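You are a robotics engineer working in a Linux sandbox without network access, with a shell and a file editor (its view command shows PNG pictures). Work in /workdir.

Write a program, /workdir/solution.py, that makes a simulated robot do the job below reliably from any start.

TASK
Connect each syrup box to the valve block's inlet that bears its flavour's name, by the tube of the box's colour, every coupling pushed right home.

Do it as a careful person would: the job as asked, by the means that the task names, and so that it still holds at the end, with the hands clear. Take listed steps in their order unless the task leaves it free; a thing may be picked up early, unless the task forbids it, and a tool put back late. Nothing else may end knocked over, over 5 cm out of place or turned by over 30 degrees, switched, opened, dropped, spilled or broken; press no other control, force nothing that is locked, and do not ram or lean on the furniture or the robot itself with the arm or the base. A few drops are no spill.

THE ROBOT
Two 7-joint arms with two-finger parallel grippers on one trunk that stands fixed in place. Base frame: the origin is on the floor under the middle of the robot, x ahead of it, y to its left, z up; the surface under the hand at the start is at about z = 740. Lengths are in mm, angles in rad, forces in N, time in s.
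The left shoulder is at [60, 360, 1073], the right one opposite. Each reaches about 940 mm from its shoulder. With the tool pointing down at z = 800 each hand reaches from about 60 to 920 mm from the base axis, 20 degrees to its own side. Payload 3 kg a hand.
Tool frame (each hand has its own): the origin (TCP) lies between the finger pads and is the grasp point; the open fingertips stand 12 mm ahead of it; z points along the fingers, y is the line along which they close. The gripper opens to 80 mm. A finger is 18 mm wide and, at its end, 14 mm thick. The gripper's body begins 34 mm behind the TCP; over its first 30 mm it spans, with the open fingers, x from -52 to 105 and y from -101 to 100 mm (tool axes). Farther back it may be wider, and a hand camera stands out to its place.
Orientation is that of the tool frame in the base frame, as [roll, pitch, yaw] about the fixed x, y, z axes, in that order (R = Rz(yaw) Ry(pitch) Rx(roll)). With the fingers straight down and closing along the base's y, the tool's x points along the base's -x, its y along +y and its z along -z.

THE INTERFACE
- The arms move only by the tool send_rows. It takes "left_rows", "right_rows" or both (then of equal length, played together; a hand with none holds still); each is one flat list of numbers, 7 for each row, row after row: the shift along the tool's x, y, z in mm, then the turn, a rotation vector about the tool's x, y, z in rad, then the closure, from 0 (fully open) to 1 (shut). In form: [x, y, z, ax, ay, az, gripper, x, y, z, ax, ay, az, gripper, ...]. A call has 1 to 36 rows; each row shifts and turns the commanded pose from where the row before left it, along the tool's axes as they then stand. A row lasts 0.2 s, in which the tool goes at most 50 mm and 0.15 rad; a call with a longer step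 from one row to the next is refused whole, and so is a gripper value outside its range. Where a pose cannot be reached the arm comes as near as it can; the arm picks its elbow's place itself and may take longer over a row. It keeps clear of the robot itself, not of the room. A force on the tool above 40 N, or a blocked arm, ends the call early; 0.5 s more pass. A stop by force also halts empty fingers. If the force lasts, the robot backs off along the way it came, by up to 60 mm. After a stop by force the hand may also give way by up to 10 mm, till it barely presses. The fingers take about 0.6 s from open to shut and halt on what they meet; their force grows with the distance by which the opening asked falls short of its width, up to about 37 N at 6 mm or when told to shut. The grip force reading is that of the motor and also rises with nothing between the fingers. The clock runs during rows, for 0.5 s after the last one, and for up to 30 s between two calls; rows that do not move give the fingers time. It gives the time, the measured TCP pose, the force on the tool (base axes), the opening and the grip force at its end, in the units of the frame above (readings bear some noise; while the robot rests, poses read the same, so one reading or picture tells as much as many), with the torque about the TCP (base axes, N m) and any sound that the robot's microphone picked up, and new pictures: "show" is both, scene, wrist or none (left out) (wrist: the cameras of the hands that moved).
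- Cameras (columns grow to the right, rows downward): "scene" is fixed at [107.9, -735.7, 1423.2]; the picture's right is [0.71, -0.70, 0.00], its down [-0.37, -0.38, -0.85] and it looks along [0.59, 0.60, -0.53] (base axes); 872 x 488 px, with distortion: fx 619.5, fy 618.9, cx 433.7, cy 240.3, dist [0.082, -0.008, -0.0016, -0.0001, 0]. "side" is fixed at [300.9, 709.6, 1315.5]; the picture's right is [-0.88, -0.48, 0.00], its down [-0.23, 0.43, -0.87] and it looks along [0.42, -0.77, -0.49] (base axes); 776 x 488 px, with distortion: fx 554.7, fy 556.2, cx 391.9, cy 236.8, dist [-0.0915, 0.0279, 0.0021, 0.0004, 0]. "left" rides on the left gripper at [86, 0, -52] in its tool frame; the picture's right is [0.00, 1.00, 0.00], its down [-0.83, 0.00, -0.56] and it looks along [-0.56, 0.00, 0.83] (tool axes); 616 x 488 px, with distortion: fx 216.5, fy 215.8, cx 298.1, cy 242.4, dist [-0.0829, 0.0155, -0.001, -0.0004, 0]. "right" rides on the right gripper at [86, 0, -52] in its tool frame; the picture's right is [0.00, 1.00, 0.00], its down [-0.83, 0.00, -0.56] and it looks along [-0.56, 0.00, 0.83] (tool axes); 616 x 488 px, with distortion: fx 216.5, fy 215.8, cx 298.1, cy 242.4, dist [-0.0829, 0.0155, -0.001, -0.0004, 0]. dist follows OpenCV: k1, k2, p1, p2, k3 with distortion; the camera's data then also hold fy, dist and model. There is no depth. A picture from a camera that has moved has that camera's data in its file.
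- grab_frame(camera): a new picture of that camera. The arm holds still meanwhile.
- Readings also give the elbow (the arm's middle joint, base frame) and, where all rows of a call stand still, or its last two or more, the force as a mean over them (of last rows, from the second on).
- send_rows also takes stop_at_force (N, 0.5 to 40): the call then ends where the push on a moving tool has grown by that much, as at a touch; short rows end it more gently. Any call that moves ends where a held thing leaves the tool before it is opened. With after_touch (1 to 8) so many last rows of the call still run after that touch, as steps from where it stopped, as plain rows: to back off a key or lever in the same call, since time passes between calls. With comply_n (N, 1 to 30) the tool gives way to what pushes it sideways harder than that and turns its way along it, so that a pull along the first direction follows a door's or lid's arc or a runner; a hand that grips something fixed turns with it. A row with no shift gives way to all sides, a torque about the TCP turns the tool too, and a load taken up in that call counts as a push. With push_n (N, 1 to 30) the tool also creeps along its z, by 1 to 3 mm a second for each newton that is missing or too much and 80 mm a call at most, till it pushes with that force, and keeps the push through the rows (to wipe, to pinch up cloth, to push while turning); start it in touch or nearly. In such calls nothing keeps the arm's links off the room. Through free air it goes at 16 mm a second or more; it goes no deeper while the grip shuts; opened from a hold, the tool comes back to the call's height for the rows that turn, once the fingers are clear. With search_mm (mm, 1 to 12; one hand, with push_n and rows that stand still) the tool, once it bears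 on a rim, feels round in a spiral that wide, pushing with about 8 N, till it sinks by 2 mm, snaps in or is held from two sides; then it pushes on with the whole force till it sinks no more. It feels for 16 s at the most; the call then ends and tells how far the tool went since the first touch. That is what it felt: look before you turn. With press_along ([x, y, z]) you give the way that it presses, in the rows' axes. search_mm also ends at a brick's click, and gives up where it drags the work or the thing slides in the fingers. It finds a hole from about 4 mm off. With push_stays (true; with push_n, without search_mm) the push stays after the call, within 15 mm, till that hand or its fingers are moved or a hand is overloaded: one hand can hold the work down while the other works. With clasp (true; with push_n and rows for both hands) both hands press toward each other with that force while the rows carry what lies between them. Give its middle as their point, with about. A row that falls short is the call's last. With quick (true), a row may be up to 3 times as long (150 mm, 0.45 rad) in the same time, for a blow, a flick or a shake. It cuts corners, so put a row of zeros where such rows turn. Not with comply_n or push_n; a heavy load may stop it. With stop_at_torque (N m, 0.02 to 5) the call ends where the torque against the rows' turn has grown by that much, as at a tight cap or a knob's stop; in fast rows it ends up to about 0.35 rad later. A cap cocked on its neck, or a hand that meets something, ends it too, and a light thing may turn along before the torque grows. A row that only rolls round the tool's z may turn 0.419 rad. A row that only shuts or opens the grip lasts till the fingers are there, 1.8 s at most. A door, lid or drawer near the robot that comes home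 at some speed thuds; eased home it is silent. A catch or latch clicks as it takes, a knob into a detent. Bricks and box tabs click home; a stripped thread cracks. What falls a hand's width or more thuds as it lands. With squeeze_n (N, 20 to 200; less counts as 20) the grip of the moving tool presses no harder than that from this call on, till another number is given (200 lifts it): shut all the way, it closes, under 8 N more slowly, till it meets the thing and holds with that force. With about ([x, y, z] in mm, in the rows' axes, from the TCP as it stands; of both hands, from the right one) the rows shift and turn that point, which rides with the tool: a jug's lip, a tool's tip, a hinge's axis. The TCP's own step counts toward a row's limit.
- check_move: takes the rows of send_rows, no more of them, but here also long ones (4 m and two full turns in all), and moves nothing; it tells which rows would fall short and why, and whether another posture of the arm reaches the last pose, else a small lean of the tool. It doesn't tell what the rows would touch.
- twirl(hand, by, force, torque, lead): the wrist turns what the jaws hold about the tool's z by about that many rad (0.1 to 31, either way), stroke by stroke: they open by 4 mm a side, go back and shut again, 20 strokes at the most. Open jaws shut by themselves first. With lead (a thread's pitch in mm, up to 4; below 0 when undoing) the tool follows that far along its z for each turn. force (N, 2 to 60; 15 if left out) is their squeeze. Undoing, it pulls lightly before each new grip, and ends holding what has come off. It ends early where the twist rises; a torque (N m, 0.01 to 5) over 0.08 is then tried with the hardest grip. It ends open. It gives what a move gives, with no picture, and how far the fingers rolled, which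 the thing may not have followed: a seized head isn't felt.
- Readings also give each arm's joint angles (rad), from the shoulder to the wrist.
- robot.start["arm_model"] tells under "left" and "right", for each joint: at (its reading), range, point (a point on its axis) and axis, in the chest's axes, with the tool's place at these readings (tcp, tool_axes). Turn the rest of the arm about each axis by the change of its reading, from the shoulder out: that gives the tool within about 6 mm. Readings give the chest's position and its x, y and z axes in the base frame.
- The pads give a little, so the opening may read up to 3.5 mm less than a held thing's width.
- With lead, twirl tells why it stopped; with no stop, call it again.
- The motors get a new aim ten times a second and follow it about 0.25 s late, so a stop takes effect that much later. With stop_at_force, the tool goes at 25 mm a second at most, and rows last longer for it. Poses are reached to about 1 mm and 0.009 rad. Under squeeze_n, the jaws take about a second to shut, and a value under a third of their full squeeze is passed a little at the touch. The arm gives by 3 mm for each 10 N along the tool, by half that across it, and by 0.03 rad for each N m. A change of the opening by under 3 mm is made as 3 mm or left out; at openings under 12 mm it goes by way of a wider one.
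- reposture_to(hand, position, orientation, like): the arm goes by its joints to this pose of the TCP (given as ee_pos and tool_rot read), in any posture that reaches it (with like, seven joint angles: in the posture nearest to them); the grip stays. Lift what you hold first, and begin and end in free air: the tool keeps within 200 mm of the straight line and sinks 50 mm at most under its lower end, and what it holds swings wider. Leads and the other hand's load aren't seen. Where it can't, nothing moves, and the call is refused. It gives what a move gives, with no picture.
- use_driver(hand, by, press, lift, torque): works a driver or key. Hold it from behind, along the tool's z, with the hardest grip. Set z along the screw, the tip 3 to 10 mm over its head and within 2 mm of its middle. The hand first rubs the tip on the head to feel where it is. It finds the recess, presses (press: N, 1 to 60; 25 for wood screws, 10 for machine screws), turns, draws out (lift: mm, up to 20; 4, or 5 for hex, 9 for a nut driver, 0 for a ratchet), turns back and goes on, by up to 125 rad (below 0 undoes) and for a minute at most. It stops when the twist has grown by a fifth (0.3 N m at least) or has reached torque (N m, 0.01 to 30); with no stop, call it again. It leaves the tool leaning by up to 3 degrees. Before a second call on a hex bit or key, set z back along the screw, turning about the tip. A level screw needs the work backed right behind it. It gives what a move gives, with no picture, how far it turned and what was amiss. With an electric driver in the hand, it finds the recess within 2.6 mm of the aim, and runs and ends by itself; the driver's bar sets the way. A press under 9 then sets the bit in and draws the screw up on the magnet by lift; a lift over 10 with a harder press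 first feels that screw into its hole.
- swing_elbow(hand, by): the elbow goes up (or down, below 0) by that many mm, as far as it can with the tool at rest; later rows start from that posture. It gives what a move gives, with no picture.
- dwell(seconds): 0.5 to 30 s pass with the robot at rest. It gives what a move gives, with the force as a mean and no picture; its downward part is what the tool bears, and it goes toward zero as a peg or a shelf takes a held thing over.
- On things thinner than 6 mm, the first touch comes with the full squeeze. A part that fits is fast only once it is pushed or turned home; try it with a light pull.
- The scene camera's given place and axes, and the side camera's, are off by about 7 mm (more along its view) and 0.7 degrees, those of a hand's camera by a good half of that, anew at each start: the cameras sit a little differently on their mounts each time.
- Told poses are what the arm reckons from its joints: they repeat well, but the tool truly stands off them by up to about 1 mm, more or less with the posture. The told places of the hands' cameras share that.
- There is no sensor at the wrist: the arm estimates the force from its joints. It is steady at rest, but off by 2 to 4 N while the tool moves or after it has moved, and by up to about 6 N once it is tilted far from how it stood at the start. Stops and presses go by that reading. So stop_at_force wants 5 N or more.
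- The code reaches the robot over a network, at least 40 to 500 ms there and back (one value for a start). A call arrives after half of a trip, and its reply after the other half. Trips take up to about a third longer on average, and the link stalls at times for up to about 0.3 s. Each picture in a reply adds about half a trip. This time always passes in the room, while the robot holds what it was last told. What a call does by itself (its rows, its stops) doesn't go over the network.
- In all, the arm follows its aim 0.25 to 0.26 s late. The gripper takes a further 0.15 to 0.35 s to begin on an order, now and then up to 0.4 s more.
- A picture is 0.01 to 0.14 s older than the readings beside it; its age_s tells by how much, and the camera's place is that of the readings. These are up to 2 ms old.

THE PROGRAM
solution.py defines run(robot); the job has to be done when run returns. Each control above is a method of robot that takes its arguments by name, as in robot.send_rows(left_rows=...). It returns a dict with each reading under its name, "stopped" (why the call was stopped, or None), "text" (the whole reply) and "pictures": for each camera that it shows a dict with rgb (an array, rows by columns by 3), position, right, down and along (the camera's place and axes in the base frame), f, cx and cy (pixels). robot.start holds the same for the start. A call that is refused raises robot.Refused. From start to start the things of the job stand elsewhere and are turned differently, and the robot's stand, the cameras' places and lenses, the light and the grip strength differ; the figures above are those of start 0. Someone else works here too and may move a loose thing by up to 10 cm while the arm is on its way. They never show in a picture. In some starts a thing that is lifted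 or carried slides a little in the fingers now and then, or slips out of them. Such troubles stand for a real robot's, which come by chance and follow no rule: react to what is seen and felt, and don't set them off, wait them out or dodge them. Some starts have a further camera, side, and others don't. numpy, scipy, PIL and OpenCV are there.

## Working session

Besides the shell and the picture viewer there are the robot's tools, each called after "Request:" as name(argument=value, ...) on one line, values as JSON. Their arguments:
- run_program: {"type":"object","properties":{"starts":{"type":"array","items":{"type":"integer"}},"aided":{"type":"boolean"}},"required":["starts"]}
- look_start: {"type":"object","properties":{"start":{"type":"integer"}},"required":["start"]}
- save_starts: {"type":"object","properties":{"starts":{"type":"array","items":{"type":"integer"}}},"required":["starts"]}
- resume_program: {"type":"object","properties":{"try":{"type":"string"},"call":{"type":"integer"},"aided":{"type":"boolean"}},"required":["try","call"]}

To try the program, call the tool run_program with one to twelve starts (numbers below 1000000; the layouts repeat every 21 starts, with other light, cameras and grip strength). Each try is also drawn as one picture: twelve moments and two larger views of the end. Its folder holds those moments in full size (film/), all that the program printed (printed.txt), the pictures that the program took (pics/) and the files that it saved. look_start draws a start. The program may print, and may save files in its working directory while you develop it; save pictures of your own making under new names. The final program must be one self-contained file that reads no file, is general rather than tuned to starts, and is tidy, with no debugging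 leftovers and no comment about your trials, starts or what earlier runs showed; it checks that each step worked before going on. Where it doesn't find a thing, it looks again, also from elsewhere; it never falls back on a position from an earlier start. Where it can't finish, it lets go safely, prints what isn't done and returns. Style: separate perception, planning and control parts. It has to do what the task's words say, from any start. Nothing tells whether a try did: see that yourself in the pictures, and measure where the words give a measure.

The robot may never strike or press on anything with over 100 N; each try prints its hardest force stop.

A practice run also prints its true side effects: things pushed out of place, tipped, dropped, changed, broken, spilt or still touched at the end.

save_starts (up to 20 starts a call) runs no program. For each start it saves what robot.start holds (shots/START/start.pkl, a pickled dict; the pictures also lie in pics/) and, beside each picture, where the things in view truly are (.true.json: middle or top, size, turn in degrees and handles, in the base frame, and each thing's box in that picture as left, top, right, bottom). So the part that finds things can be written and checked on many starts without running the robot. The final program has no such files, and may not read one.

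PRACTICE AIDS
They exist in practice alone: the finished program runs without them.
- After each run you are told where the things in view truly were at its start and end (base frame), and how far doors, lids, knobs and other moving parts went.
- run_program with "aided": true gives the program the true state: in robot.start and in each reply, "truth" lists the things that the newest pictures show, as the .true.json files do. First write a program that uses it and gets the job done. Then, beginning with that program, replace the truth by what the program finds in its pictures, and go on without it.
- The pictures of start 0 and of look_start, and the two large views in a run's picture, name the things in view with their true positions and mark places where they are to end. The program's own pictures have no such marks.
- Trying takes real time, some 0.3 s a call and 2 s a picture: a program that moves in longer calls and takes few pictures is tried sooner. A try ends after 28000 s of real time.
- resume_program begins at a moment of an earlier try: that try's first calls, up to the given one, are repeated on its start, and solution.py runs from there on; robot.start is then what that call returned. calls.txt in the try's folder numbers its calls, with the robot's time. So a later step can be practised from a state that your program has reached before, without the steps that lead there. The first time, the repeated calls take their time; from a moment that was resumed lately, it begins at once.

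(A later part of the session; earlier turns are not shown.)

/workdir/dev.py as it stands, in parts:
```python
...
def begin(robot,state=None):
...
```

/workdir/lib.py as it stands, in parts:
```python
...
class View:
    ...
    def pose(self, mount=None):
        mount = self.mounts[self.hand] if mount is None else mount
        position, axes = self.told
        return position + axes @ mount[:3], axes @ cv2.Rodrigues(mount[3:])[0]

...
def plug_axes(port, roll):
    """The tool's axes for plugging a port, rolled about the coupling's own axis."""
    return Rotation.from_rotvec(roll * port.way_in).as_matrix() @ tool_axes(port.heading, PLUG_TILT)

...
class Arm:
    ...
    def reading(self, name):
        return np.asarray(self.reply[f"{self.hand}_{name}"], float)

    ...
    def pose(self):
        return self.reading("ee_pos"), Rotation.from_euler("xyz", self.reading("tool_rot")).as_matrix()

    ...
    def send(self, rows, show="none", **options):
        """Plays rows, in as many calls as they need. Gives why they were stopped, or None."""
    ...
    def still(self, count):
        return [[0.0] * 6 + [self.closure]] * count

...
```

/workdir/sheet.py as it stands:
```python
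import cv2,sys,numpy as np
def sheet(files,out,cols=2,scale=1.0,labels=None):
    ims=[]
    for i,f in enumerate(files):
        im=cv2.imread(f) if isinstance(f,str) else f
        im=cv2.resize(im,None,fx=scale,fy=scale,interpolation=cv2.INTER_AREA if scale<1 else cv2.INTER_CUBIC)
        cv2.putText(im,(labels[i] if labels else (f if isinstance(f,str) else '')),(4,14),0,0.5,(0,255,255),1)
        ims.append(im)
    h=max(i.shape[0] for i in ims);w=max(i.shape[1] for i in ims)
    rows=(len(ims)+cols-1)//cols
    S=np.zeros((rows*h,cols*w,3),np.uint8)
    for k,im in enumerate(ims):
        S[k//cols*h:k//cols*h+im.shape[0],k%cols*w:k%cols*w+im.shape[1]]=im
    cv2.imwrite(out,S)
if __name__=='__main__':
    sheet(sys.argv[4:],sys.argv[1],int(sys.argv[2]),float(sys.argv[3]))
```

View /workdir/view/a.jpg

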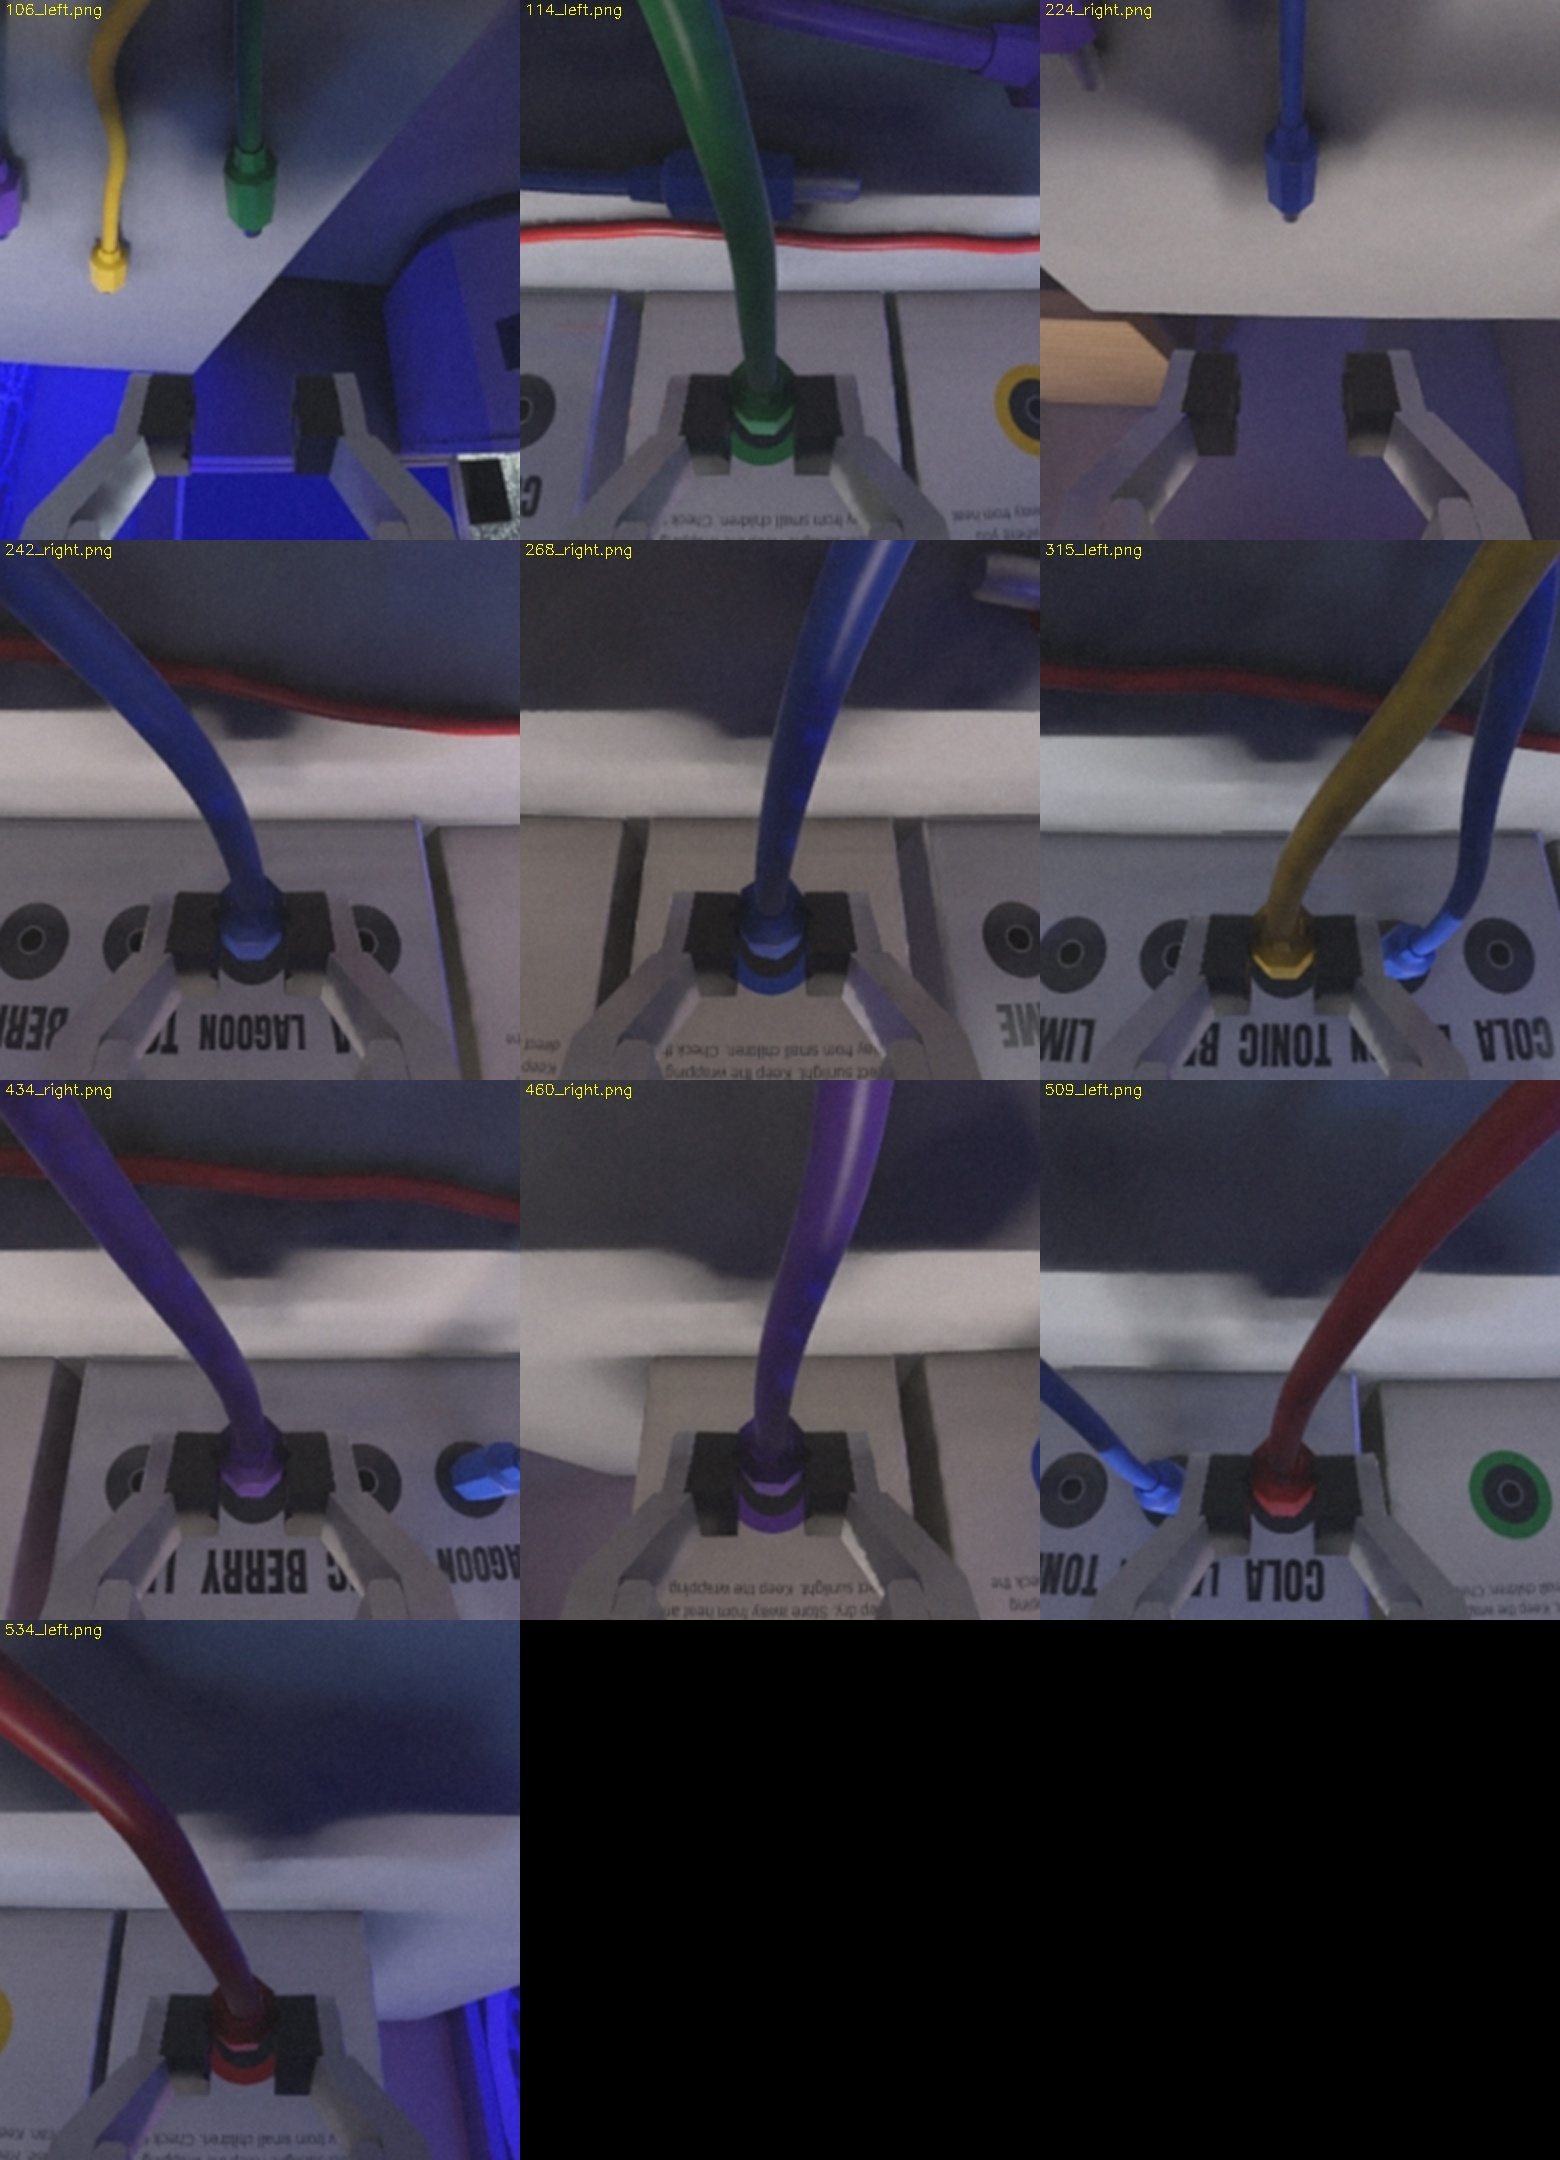

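```bash
cd /workdir; sed -n 84,102p runs/020_start16/calls.txt; sed -n 266,282p runs/020_start16/calls.txt
```

```text
84 222.7 s send_rows
85 224.0 s send_rows
86 228.0 s send_rows
87 228.2 s check_move
88 230.5 s send_rows
89 232.4 s send_rows
90 233.5 s send_rows
91 234.5 s send_rows
92 235.6 s send_rows
93 245.9 s send_rows
94 247.2 s send_rows
95 248.4 s send_rows
96 249.7 s send_rows
97 251.0 s send_rows
98 252.2 s send_rows
99 253.5 s send_rows
100 254.8 s send_rows
101 258.6 s send_rows
102 260.1 s send_rows
266 733.2 s send_rows
267 733.4 s grab_frame
268 734.5 s send_rows
269 734.7 s check_move
270 737.0 s send_rows
271 738.9 s send_rows
272 740.0 s send_rows
273 741.1 s send_rows
274 742.1 s send_rows
275 751.3 s send_rows
276 752.6 s send_rows
277 753.9 s send_rows
278 755.1 s send_rows
279 756.4 s send_rows
280 757.6 s send_rows
281 760.8 s send_rows
282 762.2 s send_rows
```

```bash
cd /workdir; cat > solution.py <<'E'
import sys; sys.path.insert(0,'/workdir')
from dev import *
def run(robot):
    spy,job,save=begin(robot,'/workdir/runs/020_start16/state246.pkl')
    arm=job.arms[1]; arm.closure=1.0
    p0,R0=arm.pose; f0=arm.force; m0=arm.reading('moment')
    print(f0,m0, job.scene.tubes[1].inlet)
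    def st(tag=''):
        print(tag,(arm.pose[0]-p0).round(1),np.degrees(Rotation.from_matrix(arm.pose[1]@R0.T).as_rotvec()).round(1),(arm.force-f0).round(1),(1000*(arm.reading('moment')-m0)).round(0),arm.width,'SNAP'*('snap' in arm.reply['text']))
    def go(d,r=(0,0,0)):
        R=arm.pose[1]
        arm.send([[*R.T@np.array(d,float),*R.T@np.radians(r),1.0]]+arm.still(2)); st(str(d)+str(r))
    arm.send(arm.still(3), push_n=8.0, search_mm=6.0, press_along=(R0.T @ [1,0,0]).tolist()); st('search'); print(arm.reply['text'][:400])
    go((4,0,0)); go((1,0,0))
    for d in ((0,0,1),(0,0,1),(0,0,1),(0,1,0),(0,1,0),(0,-1,0),(0,-1,0),(0,0,-1),(0,0,-1)):
        go(d)
        if 'snap' in arm.reply['text']: break
E
```

```text
(no output)
```

Request:
resume_program(try="020_start16", call=274, aided=true)

```text
start 16: the program ran to its end; ended at 769 s after 12 calls; force stops 0; side effects: w lime tube a on the floor; w lime tube b on the floor; w tonic tube a is still touched; picture: runs/022_start16/film.png
truly, at the start (base frame, mm): red tube middle [736.0, 98.0, 744.0]; red coupling middle [753.0, 371.0, 748.0], turned 91.0 degrees; red coupling middle [718.0, -176.0, 748.0], turned 5.0 degrees; yellow tube middle [608.0, -101.0, 744.0]; yellow coupling middle [616.0, 173.0, 748.0], turned 7.0 degrees; yellow coupling middle [595.0, -374.0, 748.0], turned 56.0 degrees; green tube middle [760.0, -106.0, 744.0]; green coupling middle [755.0, 168.0, 748.0], turned 97.0 degrees; green coupling middle [764.0, -380.0, 748.0], turned 10.0 degrees; blue tube middle [696.0, -147.0, 744.0]; blue coupling middle [701.0, 127.0, 748.0], turned 23.0 degrees; blue coupling middle [690.0, -421.0, 748.0], turned 12.0 degrees; purple tube middle [631.0,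 11.0, 746.0]; purple coupling middle [680.0, 280.0, 748.0], turned -2.0 degrees; purple coupling middle [537.0, -243.0, 748.0], turned -180.0 degrees; berry syrup box middle [878.0, -352.0, 840.0], turned -94.0 degrees
truly, at the end (base frame, mm): red tube middle [721.0, 101.0, 744.0]; red coupling middle [754.0, 373.0, 749.0], turned 171.0 degrees; red coupling middle [672.0, -169.0, 748.0], turned 159.0 degrees; yellow tube middle [626.0, 124.0, 757.0]; yellow coupling middle [780.0, -49.0, 792.0], turned 128.0 degrees; yellow coupling middle [611.0, 383.0, 749.0], turned 170.0 degrees; green tube middle [511.0, 78.0, 4.0]; green coupling middle [783.0, 111.0, 9.0], turned 90.0 degrees; green coupling middle [245.0, 24.0, 9.0], turned 110.0 degrees; blue tube middle [650.0, -121.0, 765.0]; blue coupling middle [783.0, -230.0, 792.0], turned 88.0 degrees; blue coupling middle [784.0, -8.0, 792.0], turned -145.0 degrees; purple tube middle [627.0, -78.0, 744.0]; purple coupling middle [665.0, 193.0, 749.0], turned -9.0 degrees; purple coupling middle [623.0, -350.0, 749.0], turned -179.0 degrees; valve block middle [860.0, -50.0, 818.0], turned -90.0 degrees
[ 0.9  0.5 -2.5] [-0.1 -0.1 -0.2] Port(centre=array([795.8, -50. , 793.1]), on_box=False, heading=-0.0009153939734533358, plugged=np.False_)
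search [17.7  1.9  0.7] [ 0.4  2.1 -1.1] [-1.9 -0.8  1.5] [ 110. -220.    0.] 14.9 
time: 754.7
left_ee_pos: [763.6, -49.0, 801.1]
left_tool_rot: [3.135, 0.443, 3.114]
left_ft_force: [-1.0, -0.3, -1.0]
left_mean force: [-6.18, -1.2, -1.19]
left_moment: [0.01, -0.27, -0.19]
left_gripper_width: 14.9
left_grasp_force: 34.8
left_joint angles: [0.958, 1.178, -0.586, 1.225, 0.475, 0.513, 0.393]
left_elbow: [280.2, 125.9, 1130.9]
right_ee_pos: [501.8, -478.2, 1080.7]
right_tool_rot: [3.
(4, 0, 0)(0, 0, 0) [17.8  1.8  0.8] [ 0.6  2.3 -1. ] [-12.7   2.3   3.4] [ 150. -190.   60.] 14.9 
(1, 0, 0)(0, 0, 0) [18.2  1.6  0.9] [ 0.6  2.4 -1. ] [-16.3   4.    3.7] [ 210. -150.   90.] 14.9 
(0, 0, 1)(0, 0, 0) [18.6  1.7  1.1] [ 0.6  2.5 -0.9] [-16.9   4.4   2.3] [ 190. -150.   70.] 14.9 
(0, 0, 1)(0, 0, 0) [18.6  1.8  1.1] [ 0.6  2.6 -1. ] [-13.5   1.8   0.3] [190. -80.  30.] 14.9 
(0, 0, 1)(0, 0, 0) [18.6  1.8  1.1] [ 0.6  2.6 -1. ] [-13.6   1.8   0.2] [180. -80.  30.] 14.9 
(0, 1, 0)(0, 0, 0) [18.6  1.8  1.2] [ 0.6  2.7 -1.1] [-12.8   1.2  -1.3] [190. -30.  20.] 14.9 
(0, 1, 0)(0, 0, 0) [18.6  1.8  1.2] [ 0.5  2.7 -1.1] [-12.2  -1.3  -1.9] [170. -30.   0.] 14.9 
(0, -1, 0)(0, 0, 0) [18.6  1.8  1.2] [ 0.6  2.6 -1.1] [-13.3   1.5   0.1] [180. -70.  10.] 14.9 
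(0, -1, 0)(0, 0, 0) [18.6  1.8  1.2] [ 0.6  2.6 -1.1] [-13.3   1.5   0. ] [180. -80.  10.] 14.9 
(0, 0, -1)(0, 0, 0) [18.6  1.8  1.2] [ 0.6  2.6 -1.1] [-13.4   1.5   0.1] [180. -80.  10.] 14.9 
(0, 0, -1)(0, 0, 0) [18.6  1.7  1.1] [ 0.6  2.5 -1.1] [-14.2   2.    1.7] [ 200. -130.   10.] 14.9
```

```bash
cd /workdir; cat > solution.py <<'E'
import sys; sys.path.insert(0,'/workdir')
from dev import *
def run(robot):
    spy,job,save=begin(robot,'/workdir/runs/020_start16/state246.pkl')
    arm=job.arms[1]; arm.closure=1.0
    port=job.scene.tubes[1].inlet
    R0=plug_axes(port,0); p0=arm.pose[0]; f0=np.array([0.9,0.5,-2.5]); m0=np.array([-0.1,-0.05,-0.19])
    def st(tag=''):
        print(tag,(arm.pose[0]-p0).round(1),np.degrees(Rotation.from_matrix(arm.pose[1]@R0.T).as_rotvec()).round(1),(arm.force-f0).round(1),(1000*(arm.reading('moment')-m0)).round(0),arm.width,'SNAP'*('snap' in arm.reply['text']))
    def go(d,r=(0,0,0)):
        R=arm.pose[1]
        d=np.array(d,float)-np.cross(np.radians(r),[32,0,-8.5])
        arm.send([[*R.T@d,*R.T@np.radians(r),1.0]]+arm.still(2)); st(str(d.round(1))+str(np.round(r,1)))
        return 'snap' in arm.reply['text']
    st('start'); print(arm.reply['text'][-300:])
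    go((0,0,0),-np.degrees(Rotation.from_matrix(arm.pose[1]@R0.T).as_rotvec()))
    for d in (4,2,1.5,1.5,1.5,1.5):
        if go((d,0,0)): return
    for r in ((0,-2,0),(0,2,0),(0,2,0),(0,-2,0),(0,0,2),(0,0,-2),(0,0,-2),(0,0,2)):
        if go((0,0,0),r): return
E
```

```text
(no output)
```

Request:
resume_program(try="020_start16", call=275, aided=true)

```text
start 16: the program ran to its end; ended at 764 s after 10 calls; force stops 0; side effects: w lime tube a on the floor; w lime tube b on the floor; w tonic tube a is still touched; picture: runs/023_start16/film.png
truly, at the start (base frame, mm): red tube middle [736.0, 98.0, 744.0]; red coupling middle [753.0, 371.0, 748.0], turned 91.0 degrees; red coupling middle [718.0, -176.0, 748.0], turned 5.0 degrees; yellow tube middle [608.0, -101.0, 744.0]; yellow coupling middle [616.0, 173.0, 748.0], turned 7.0 degrees; yellow coupling middle [595.0, -374.0, 748.0], turned 56.0 degrees; green tube middle [760.0, -106.0, 744.0]; green coupling middle [755.0, 168.0, 748.0], turned 97.0 degrees; green coupling middle [764.0, -380.0, 748.0], turned 10.0 degrees; blue tube middle [696.0, -147.0, 744.0]; blue coupling middle [701.0, 127.0, 748.0], turned 23.0 degrees; blue coupling middle [690.0, -421.0, 748.0], turned 12.0 degrees; purple tube middle [631.0, 11.0, 746.0]; purple coupling middle [680.0, 280.0, 748.0], turned -2.0 degrees; purple coupling middle [537.0, -243.0, 748.0], turned -180.0 degrees; berry syrup box middle [878.0, -352.0, 840.0], turned -94.0 degrees
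truly, at the end (base frame, mm): red tube middle [721.0, 101.0, 744.0]; red coupling middle [754.0, 373.0, 749.0], turned 171.0 degrees; red coupling middle [672.0, -169.0, 748.0], turned 159.0 degrees; yellow tube middle [629.0, 121.0, 757.0]; yellow coupling middle [784.0, -50.0, 792.0], turned 46.0 degrees; yellow coupling middle [609.0, 380.0, 749.0], turned 172.0 degrees; green tube middle [511.0, 78.0, 4.0]; green coupling middle [245.0, 24.0, 9.0], turned 110.0 degrees; blue tube middle [650.0, -121.0, 765.0]; blue coupling middle [783.0, -230.0, 792.0], turned 88.0 degrees; blue coupling middle [784.0, -8.0, 792.0], turned -145.0 degrees; purple tube middle [627.0, -78.0, 744.0]; purple coupling middle [665.0, 193.0, 749.0], turned -9.0 degrees; purple coupling middle [623.0, -350.0, 749.0], turned -179.0 degrees; valve block middle [860.0, -50.0, 818.0], turned -90.0 degrees; lagoon syrup box middle [880.0, -230.0, 840.0], turned -90.0 degrees
start [0. 0. 0.] [ 0.2 -0.3  0.6] [-1.3 -1.   1.4] [  10. -130.  -90.] 14.9 
[4.712, -1.745]
the left tool went since the first touch: [5.0, -0.4, -0.2]
chest position: [-0.0, 0.1, 1073.2]
chest axes: [[1.0, 0.0, 0.0], [0.0, 1.0, 0.0], [0.0, 0.0, 1.0]]
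stopped in row 3 (left hand): it sank and bears again, or is held from two sides; the commanded pose is now the measured one
[0.  0.3 0.2][-0.2  0.3 -0.6] [0.  0.3 0.2] [0.1 0.1 0.2] [ 0.2 -1.3  0.9] [200.  50. 110.] 14.9 
[4. 0. 0.][0 0 0] [0.1 0.1 0.3] [0.2 0.3 0.4] [-11.1   1.6   3.3] [240.  10. 200.] 14.9 
[2. 0. 0.][0 0 0] [0.4 0.1 0.4] [0.2 0.4 0.5] [-17.3   3.4   4.5] [270. -20. 240.] 14.9 
[1.5 0.  0. ][0 0 0] [0.8 0.  0.4] [0.3 0.5 0.5] [-22.    4.7   5.4] [ 250. -100.  310.] 14.9 
[1.5 0.  0. ][0 0 0] [ 1.3 -0.1  0.4] [0.3 0.6 0.5] [-27.    6.6   6.6] [250.   0. 300.] 14.9 
[1.5 0.  0. ][0 0 0] [1.6 0.  0.2] [0.3 0.6 0.5] [-30.5   7.    8.5] [250.   0. 300.] 14.9 
[1.5 0.  0. ][0 0 0] [ 2.  -0.1  0.2] [0.3 0.8 0.5] [-33.8   7.9   7.2] [220.  20. 310.] 14.9 
[-0.3  0.  -1.1][ 0 -2  0] [ 2.3 -0.1 -0.2] [ 0.1 -1.   0.4] [-32.7   7.3   8.8] [220. 360. 330.] 14.9 
[0.3 0.  1.1][0 2 0] [ 2.7 -0.1  0.5] [0.4 0.4 0.4] [-30.7   7.3   7.4] [250. -20. 260.] 14.9 
[0.3 0.  1.1][0 2 0] [7.2 0.1 1.3] [0.2 2.6 0.1] [-18.7   4.3   4.8] [180. -60. 100.] 14.9 SNAP
```

```bash
cd /workdir; cat > solution.py <<'E'
import sys; sys.path.insert(0,'/workdir')
from dev import *
def run(robot):
    spy,job,save=begin(robot,'/workdir/runs/020_start16/state246.pkl')
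    arm=job.arms[1]; arm.closure=1.0
    port=job.scene.tubes[1].inlet
    R0=plug_axes(port,0); p0=arm.pose[0]; f0=np.array([0.9,0.5,-2.5]); m0=np.array([-0.1,-0.05,-0.19])
    def st(tag=''):
        print(tag,(arm.pose[0]-p0).round(1),np.degrees(Rotation.from_matrix(arm.pose[1]@R0.T).as_rotvec()).round(1),(arm.force-f0).round(1),(1000*(arm.reading('moment')-m0)).round(0),arm.width,'SNAP'*('snap' in arm.reply['text']))
    def go(d,r=(0,0,0)):
        R=arm.pose[1]
        d=np.array(d,float)-np.cross(np.radians(r),[32,0,-8.5])
        arm.send([[*R.T@d,*R.T@np.radians(r),1.0]]+arm.still(2)); st(str(d.round(1))+str(np.round(r,1)))
        return 'snap' in arm.reply['text']
    st('start')
    for F in (10,13,16,16,18,18,20,20,22,22,24,24,27,30):
        if go(0.28*(arm.force-f0+[F,0,0])): return
E
```

```text
(no output)
```

Request:
resume_program(try="020_start16", call=275, aided=true)

```text
start 16: the program ran to its end; ended at 768 s after 13 calls; force stops 0; side effects: w lime tube a on the floor; w lime tube b on the floor; w tonic tube a is still touched; picture: runs/024_start16/film.png
truly, at the start (base frame, mm): red tube middle [736.0, 98.0, 744.0]; red coupling middle [753.0, 371.0, 748.0], turned 91.0 degrees; red coupling middle [718.0, -176.0, 748.0], turned 5.0 degrees; yellow tube middle [608.0, -101.0, 744.0]; yellow coupling middle [616.0, 173.0, 748.0], turned 7.0 degrees; yellow coupling middle [595.0, -374.0, 748.0], turned 56.0 degrees; green tube middle [760.0, -106.0, 744.0]; green coupling middle [755.0, 168.0, 748.0], turned 97.0 degrees; green coupling middle [764.0, -380.0, 748.0], turned 10.0 degrees; blue tube middle [696.0, -147.0, 744.0]; blue coupling middle [701.0, 127.0, 748.0], turned 23.0 degrees; blue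 coupling middle [690.0, -421.0, 748.0], turned 12.0 degrees; purple tube middle [631.0, 11.0, 746.0]; purple coupling middle [680.0, 280.0, 748.0], turned -2.0 degrees; purple coupling middle [537.0, -243.0, 748.0], turned -180.0 degrees; berry syrup box middle [878.0, -352.0, 840.0], turned -94.0 degrees
truly, at the end (base frame, mm): red tube middle [721.0, 101.0, 744.0]; red coupling middle [754.0, 373.0, 749.0], turned 171.0 degrees; red coupling middle [672.0, -169.0, 748.0], turned 159.0 degrees; yellow tube middle [629.0, 122.0, 757.0]; yellow coupling middle [784.0, -50.0, 791.0], turned 21.0 degrees; yellow coupling middle [610.0, 381.0, 749.0], turned 171.0 degrees; green tube middle [511.0, 78.0, 4.0]; green coupling middle [245.0, 24.0, 9.0], turned 110.0 degrees; blue tube middle [650.0, -121.0, 765.0]; blue coupling middle [783.0, -230.0, 792.0], turned 88.0 degrees; blue coupling middle [784.0, -8.0, 792.0], turned -146.0 degrees; purple tube middle [627.0, -78.0, 744.0]; purple coupling middle [665.0, 193.0, 749.0], turned -9.0 degrees; purple coupling middle [623.0, -350.0, 749.0], turned -179.0 degrees; valve block middle [860.0, -50.0, 818.0], turned -90.0 degrees; lagoon syrup box middle [880.0, -230.0, 840.0], turned -90.0 degrees
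start [0. 0. 0.] [ 0.2 -0.3  0.6] [-1.3 -1.   1.4] [  10. -130.  -90.] 14.9 
[ 2.4 -0.3  0.4][0 0 0] [ 0.1 -0.2  0.1] [ 0.3 -0.1  0.8] [-9.8  2.6  3. ] [  10. -110.   40.] 14.9 
[0.9 0.7 0.8][0 0 0] [ 0.1 -0.2  0.2] [ 0.3 -0.   0.7] [-11.1   1.8   1.7] [ 20. -60.  50.] 14.9 
[1.4 0.5 0.5][0 0 0] [ 0.1 -0.1  0.2] [0.3 0.1 0.7] [-15.4   1.4   2. ] [ 10. -40.  40.] 14.9 
[0.2 0.4 0.6][0 0 0] [ 0.2 -0.1  0.3] [0.4 0.3 0.7] [-14.5   0.9   0.5] [10.  0. 20.] 14.9 
[1.  0.3 0.1][0 0 0] [ 0.4 -0.1  0.4] [0.4 0.3 0.7] [-16.    0.4   0.4] [10. 20. 10.] 14.9 
[0.6 0.1 0.1][0 0 0] [ 0.4 -0.1  0.4] [0.4 0.3 0.7] [-15.9   0.5   0.6] [10. 20. 10.] 14.9 
[1.1 0.1 0.2][0 0 0] [1.  0.1 0.6] [0.4 0.4 0.7] [-19.4   1.8   0.6] [ 80. -10.  70.] 14.9 
[0.2 0.5 0.2][0 0 0] [1.1 0.2 0.6] [0.4 0.4 0.6] [-18.7   0.5   0.2] [ 70. -10.  40.] 14.9 
[0.9 0.1 0.1][0 0 0] [1.6 0.2 0.8] [0.4 0.4 0.7] [-22.2   2.    1.1] [ 70. -70. 140.] 14.9 
[-0.1  0.6  0.3][0 0 0] [1.7 0.3 0.8] [0.3 0.4 0.5] [-21.4   0.6   0.7] [ 60. -70. 100.] 14.9 
[0.7 0.2 0.2][0 0 0] [1.7 0.3 0.8] [0.3 0.4 0.5] [-21.3   0.6   0.7] [ 70. -60.  90.] 14.9 
[0.8 0.2 0.2][0 0 0] [2.1 0.4 0.9] [0.3 0.6 0.3] [-21.4  -1.   -1. ] [ 50. -90.  50.] 14.9 
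[ 1.6 -0.3 -0.3][0 0 0] [6.4 0.4 1.2] [0.4 0.4 0.3] [-14.5  -1.5  -1. ] [ 10.  20. -30.] 14.9 SNAP
```

```bash
cd /workdir; cat > exp_plug.py <<'E'
import sys; sys.path.insert(0,'/workdir')
from dev import *
def experiment(robot,mode):
    spy,job,save=begin(robot,'/workdir/runs/020_start16/state246.pkl')
    arm=job.arms[1]; arm.closure=1.0
    port=job.scene.tubes[1].inlet
    R0=plug_axes(port,0); p0=arm.pose[0]; f0=np.array([0.9,0.5,-2.5]); m0=np.array([-0.1,-0.05,-0.19])
    def st(tag=''):
        print(tag,(arm.pose[0]-p0).round(1),np.degrees(Rotation.from_matrix(arm.pose[1]@R0.T).as_rotvec()).round(1),(arm.force-f0).round(1),(1000*(arm.reading('moment')-m0)).round(0),arm.width,'SNAP'*('snap' in arm.reply['text']))
    def go(d,turns=()):
        R=arm.pose[1]
        rows=[[*R.T@d,0,0,0,1.0]]+[[0,0,0,*R.T@np.radians(r),1.0] for r in turns]
        arm.send(rows+arm.still(2),about=(R.T@[36,0,-8.5]).tolist()); st(str(d.round(1)))
        return 'snap' in arm.reply['text']
    st('start')
    W={'twist':[(4,0,0)]*2+[(-4,0,0)]*4+[(4,0,0)]*2,
       'cone':[(0,2,0),(0,-2,2),(0,-2,-2),(0,2,-2),(0,2,2),(0,-2,2),(0,-2,-2),(0,2,-2),(0,0,2)]}[mode]
    for F,w in ((12,0),(15,0),(15,1),(17,1),(17,1),(19,1),(19,1),(21,1),(21,1),(23,1),(23,1)):
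        if go(0.28*(arm.force-f0+[F,0,0]),W if w else ()): return
E
cat > solution.py <<'E'
import sys; sys.path.insert(0,'/workdir')
from exp_plug import *
def run(robot): experiment(robot,'twist')
E
```

```text
(no output)
```

Request:
resume_program(try="020_start16", call=275, aided=true)

```text
start 16: the program ran to its end; ended at 765 s after 6 calls; force stops 0; side effects: w lime tube a on the floor; w lime tube b on the floor; w tonic tube a is still touched; picture: runs/025_start16/film.png
truly, at the start (base frame, mm): red tube middle [736.0, 98.0, 744.0]; red coupling middle [753.0, 371.0, 748.0], turned 91.0 degrees; red coupling middle [718.0, -176.0, 748.0], turned 5.0 degrees; yellow tube middle [608.0, -101.0, 744.0]; yellow coupling middle [616.0, 173.0, 748.0], turned 7.0 degrees; yellow coupling middle [595.0, -374.0, 748.0], turned 56.0 degrees; green tube middle [760.0, -106.0, 744.0]; green coupling middle [755.0, 168.0, 748.0], turned 97.0 degrees; green coupling middle [764.0, -380.0, 748.0], turned 10.0 degrees; blue tube middle [696.0, -147.0, 744.0]; blue coupling middle [701.0, 127.0, 748.0], turned 23.0 degrees; blue coupling middle [690.0, -421.0, 748.0], turned 12.0 degrees; purple tube middle [631.0, 11.0, 746.0]; purple coupling middle [680.0, 280.0, 748.0], turned -2.0 degrees; purple coupling middle [537.0, -243.0, 748.0], turned -180.0 degrees; berry syrup box middle [878.0, -352.0, 840.0], turned -94.0 degrees
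truly, at the end (base frame, mm): red tube middle [721.0, 101.0, 744.0]; red coupling middle [754.0, 373.0, 749.0], turned 171.0 degrees; red coupling middle [672.0, -169.0, 748.0], turned 159.0 degrees; yellow tube middle [629.0, 122.0, 757.0]; yellow coupling middle [784.0, -50.0, 791.0], turned 12.0 degrees; yellow coupling middle [610.0, 381.0, 749.0], turned 171.0 degrees; green tube middle [511.0, 78.0, 4.0]; green coupling middle [245.0, 24.0, 9.0], turned 110.0 degrees; blue tube middle [650.0, -121.0, 764.0]; blue coupling middle [783.0, -230.0, 792.0], turned 88.0 degrees; blue coupling middle [784.0, -8.0, 792.0], turned -145.0 degrees; purple tube middle [627.0, -78.0, 744.0]; purple coupling middle [665.0, 193.0, 749.0], turned -9.0 degrees; purple coupling middle [623.0, -350.0, 749.0], turned -179.0 degrees; valve block middle [860.0, -50.0, 818.0], turned -90.0 degrees; lagoon syrup box middle [880.0, -230.0, 840.0], turned -90.0 degrees
start [0. 0. 0.] [ 0.2 -0.3  0.6] [-1.3 -1.   1.4] [  10. -130.  -90.] 14.9 
[ 3.  -0.3  0.4] [ 0.1 -0.2  0.1] [ 0.3 -0.1  0.8] [-9.8  2.5  3. ] [  10. -120.   40.] 14.9 
[1.5 0.7 0.8] [ 0.1 -0.1  0.2] [0.3 0.1 0.7] [-13.2   1.6   2. ] [ 20. -60.  40.] 14.9 
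[0.5 0.4 0.6] [ 1.1 -0.2  0.3] [0.5 0.2 1.1] [-12.5   2.3   0.9] [180. 100. 110.] 14.9 
[1.3 0.6 0.3] [1.9 0.1 0.6] [0.1 0.2 0.7] [-10.8  -1.2   1. ] [180. 110. 220.] 14.9 
[ 1.7 -0.3  0.3] [2.7 0.  0.6] [0.2 0.4 0.8] [-15.2   1.5   0.7] [ 30. -90. 220.] 14.9 
[1.1 0.4 0.2] [6.4 0.4 0.9] [0.  0.1 0.7] [-7.1 -2.9 -0.1] [230. -30. -80.] 14.9 SNAP
```

```bash
cd /workdir; sed -i 's/twist/cone/' solution.py
```

```text
(no output)
```

Request:
resume_program(try="020_start16", call=275, aided=true)

```text
start 16: the program ran to its end; ended at 763 s after 5 calls; force stops 0; side effects: w lime tube a on the floor; w lime tube b on the floor; w tonic tube a is still touched; picture: runs/026_start16/film.png
truly, at the start (base frame, mm): red tube middle [736.0, 98.0, 744.0]; red coupling middle [753.0, 371.0, 748.0], turned 91.0 degrees; red coupling middle [718.0, -176.0, 748.0], turned 5.0 degrees; yellow tube middle [608.0, -101.0, 744.0]; yellow coupling middle [616.0, 173.0, 748.0], turned 7.0 degrees; yellow coupling middle [595.0, -374.0, 748.0], turned 56.0 degrees; green tube middle [760.0, -106.0, 744.0]; green coupling middle [755.0, 168.0, 748.0], turned 97.0 degrees; green coupling middle [764.0, -380.0, 748.0], turned 10.0 degrees; blue tube middle [696.0, -147.0, 744.0]; blue coupling middle [701.0, 127.0, 748.0], turned 23.0 degrees; blue coupling middle [690.0, -421.0, 748.0], turned 12.0 degrees; purple tube middle [631.0, 11.0, 746.0]; purple coupling middle [680.0, 280.0, 748.0], turned -2.0 degrees; purple coupling middle [537.0, -243.0, 748.0], turned -180.0 degrees; berry syrup box middle [878.0, -352.0, 840.0], turned -94.0 degrees
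truly, at the end (base frame, mm): red tube middle [721.0, 101.0, 744.0]; red coupling middle [754.0, 373.0, 749.0], turned 171.0 degrees; red coupling middle [672.0, -169.0, 748.0], turned 159.0 degrees; yellow tube middle [629.0, 121.0, 757.0]; yellow coupling middle [784.0, -50.0, 791.0], turned 37.0 degrees; yellow coupling middle [610.0, 381.0, 749.0], turned 171.0 degrees; green tube middle [511.0, 78.0, 4.0]; green coupling middle [245.0, 24.0, 9.0], turned 110.0 degrees; blue tube middle [650.0, -121.0, 764.0]; blue coupling middle [783.0, -230.0, 792.0], turned 88.0 degrees; blue coupling middle [784.0, -8.0, 792.0], turned -145.0 degrees; purple tube middle [627.0, -78.0, 744.0]; purple coupling middle [665.0, 193.0, 749.0], turned -9.0 degrees; purple coupling middle [623.0, -350.0, 749.0], turned -179.0 degrees; valve block middle [860.0, -50.0, 818.0], turned -90.0 degrees; lagoon syrup box middle [880.0, -230.0, 840.0], turned -90.0 degrees
start [0. 0. 0.] [ 0.2 -0.3  0.6] [-1.3 -1.   1.4] [  10. -130.  -90.] 14.9 
[ 3.  -0.3  0.4] [ 0.1 -0.2  0.1] [ 0.3 -0.1  0.8] [-9.8  2.5  3. ] [  10. -120.   40.] 14.9 
[1.5 0.7 0.8] [ 0.1 -0.1  0.2] [0.3 0.1 0.7] [-13.2   1.6   2. ] [ 20. -60.  40.] 14.9 
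[0.5 0.4 0.6] [1.3 0.  0.3] [0.8 0.1 0.6] [-9.8  0.   0. ] [250. -40.  90.] 14.9 
[2. 0. 0.] [ 2.6 -0.1  1.1] [1.  0.2 0.8] [-11.8   1.    0.5] [120.  60.  60.] 14.9 
[1.5 0.3 0.1] [6.4 0.1 1.1] [ 0.9 -0.   0.7] [-7.2 -0.6  0.4] [ 190. -130.  -90.] 14.9 SNAP
```

```bash
cd /workdir; python3 - <<'E'
from sheet import sheet
import glob,os,json
D='runs/020_start18'
fs=sorted(glob.glob(D+'/pics/*_right.png'),key=lambda f:int(os.path.basename(f).split('_')[0]))
sel=[f for f in fs if 100<int(os.path.basename(f).split('_')[0])<330]
print([os.path.basename(f)[:3] for f in sel])
sel=[sel[i] for i in (1,5,9,13,21,29)]
sheet(sel,'view/a.jpg',3,0.85,[os.path.basename(f) for f in sel])
E
```

```text
['120', '121', '122', '124', '137', '138', '139', '142', '153', '154', '155', '157', '172', '173', '174', '177', '191', '192', '193', '195', '208', '209', '211', '213', '227', '228', '229', '231', '254', '255', '256', '257', '259', '261', '262', '263', '265', '276', '277', '278', '281', '290', '291', '292', '294', '305', '306', '307', '309', '319', '320', '321', '323']
```

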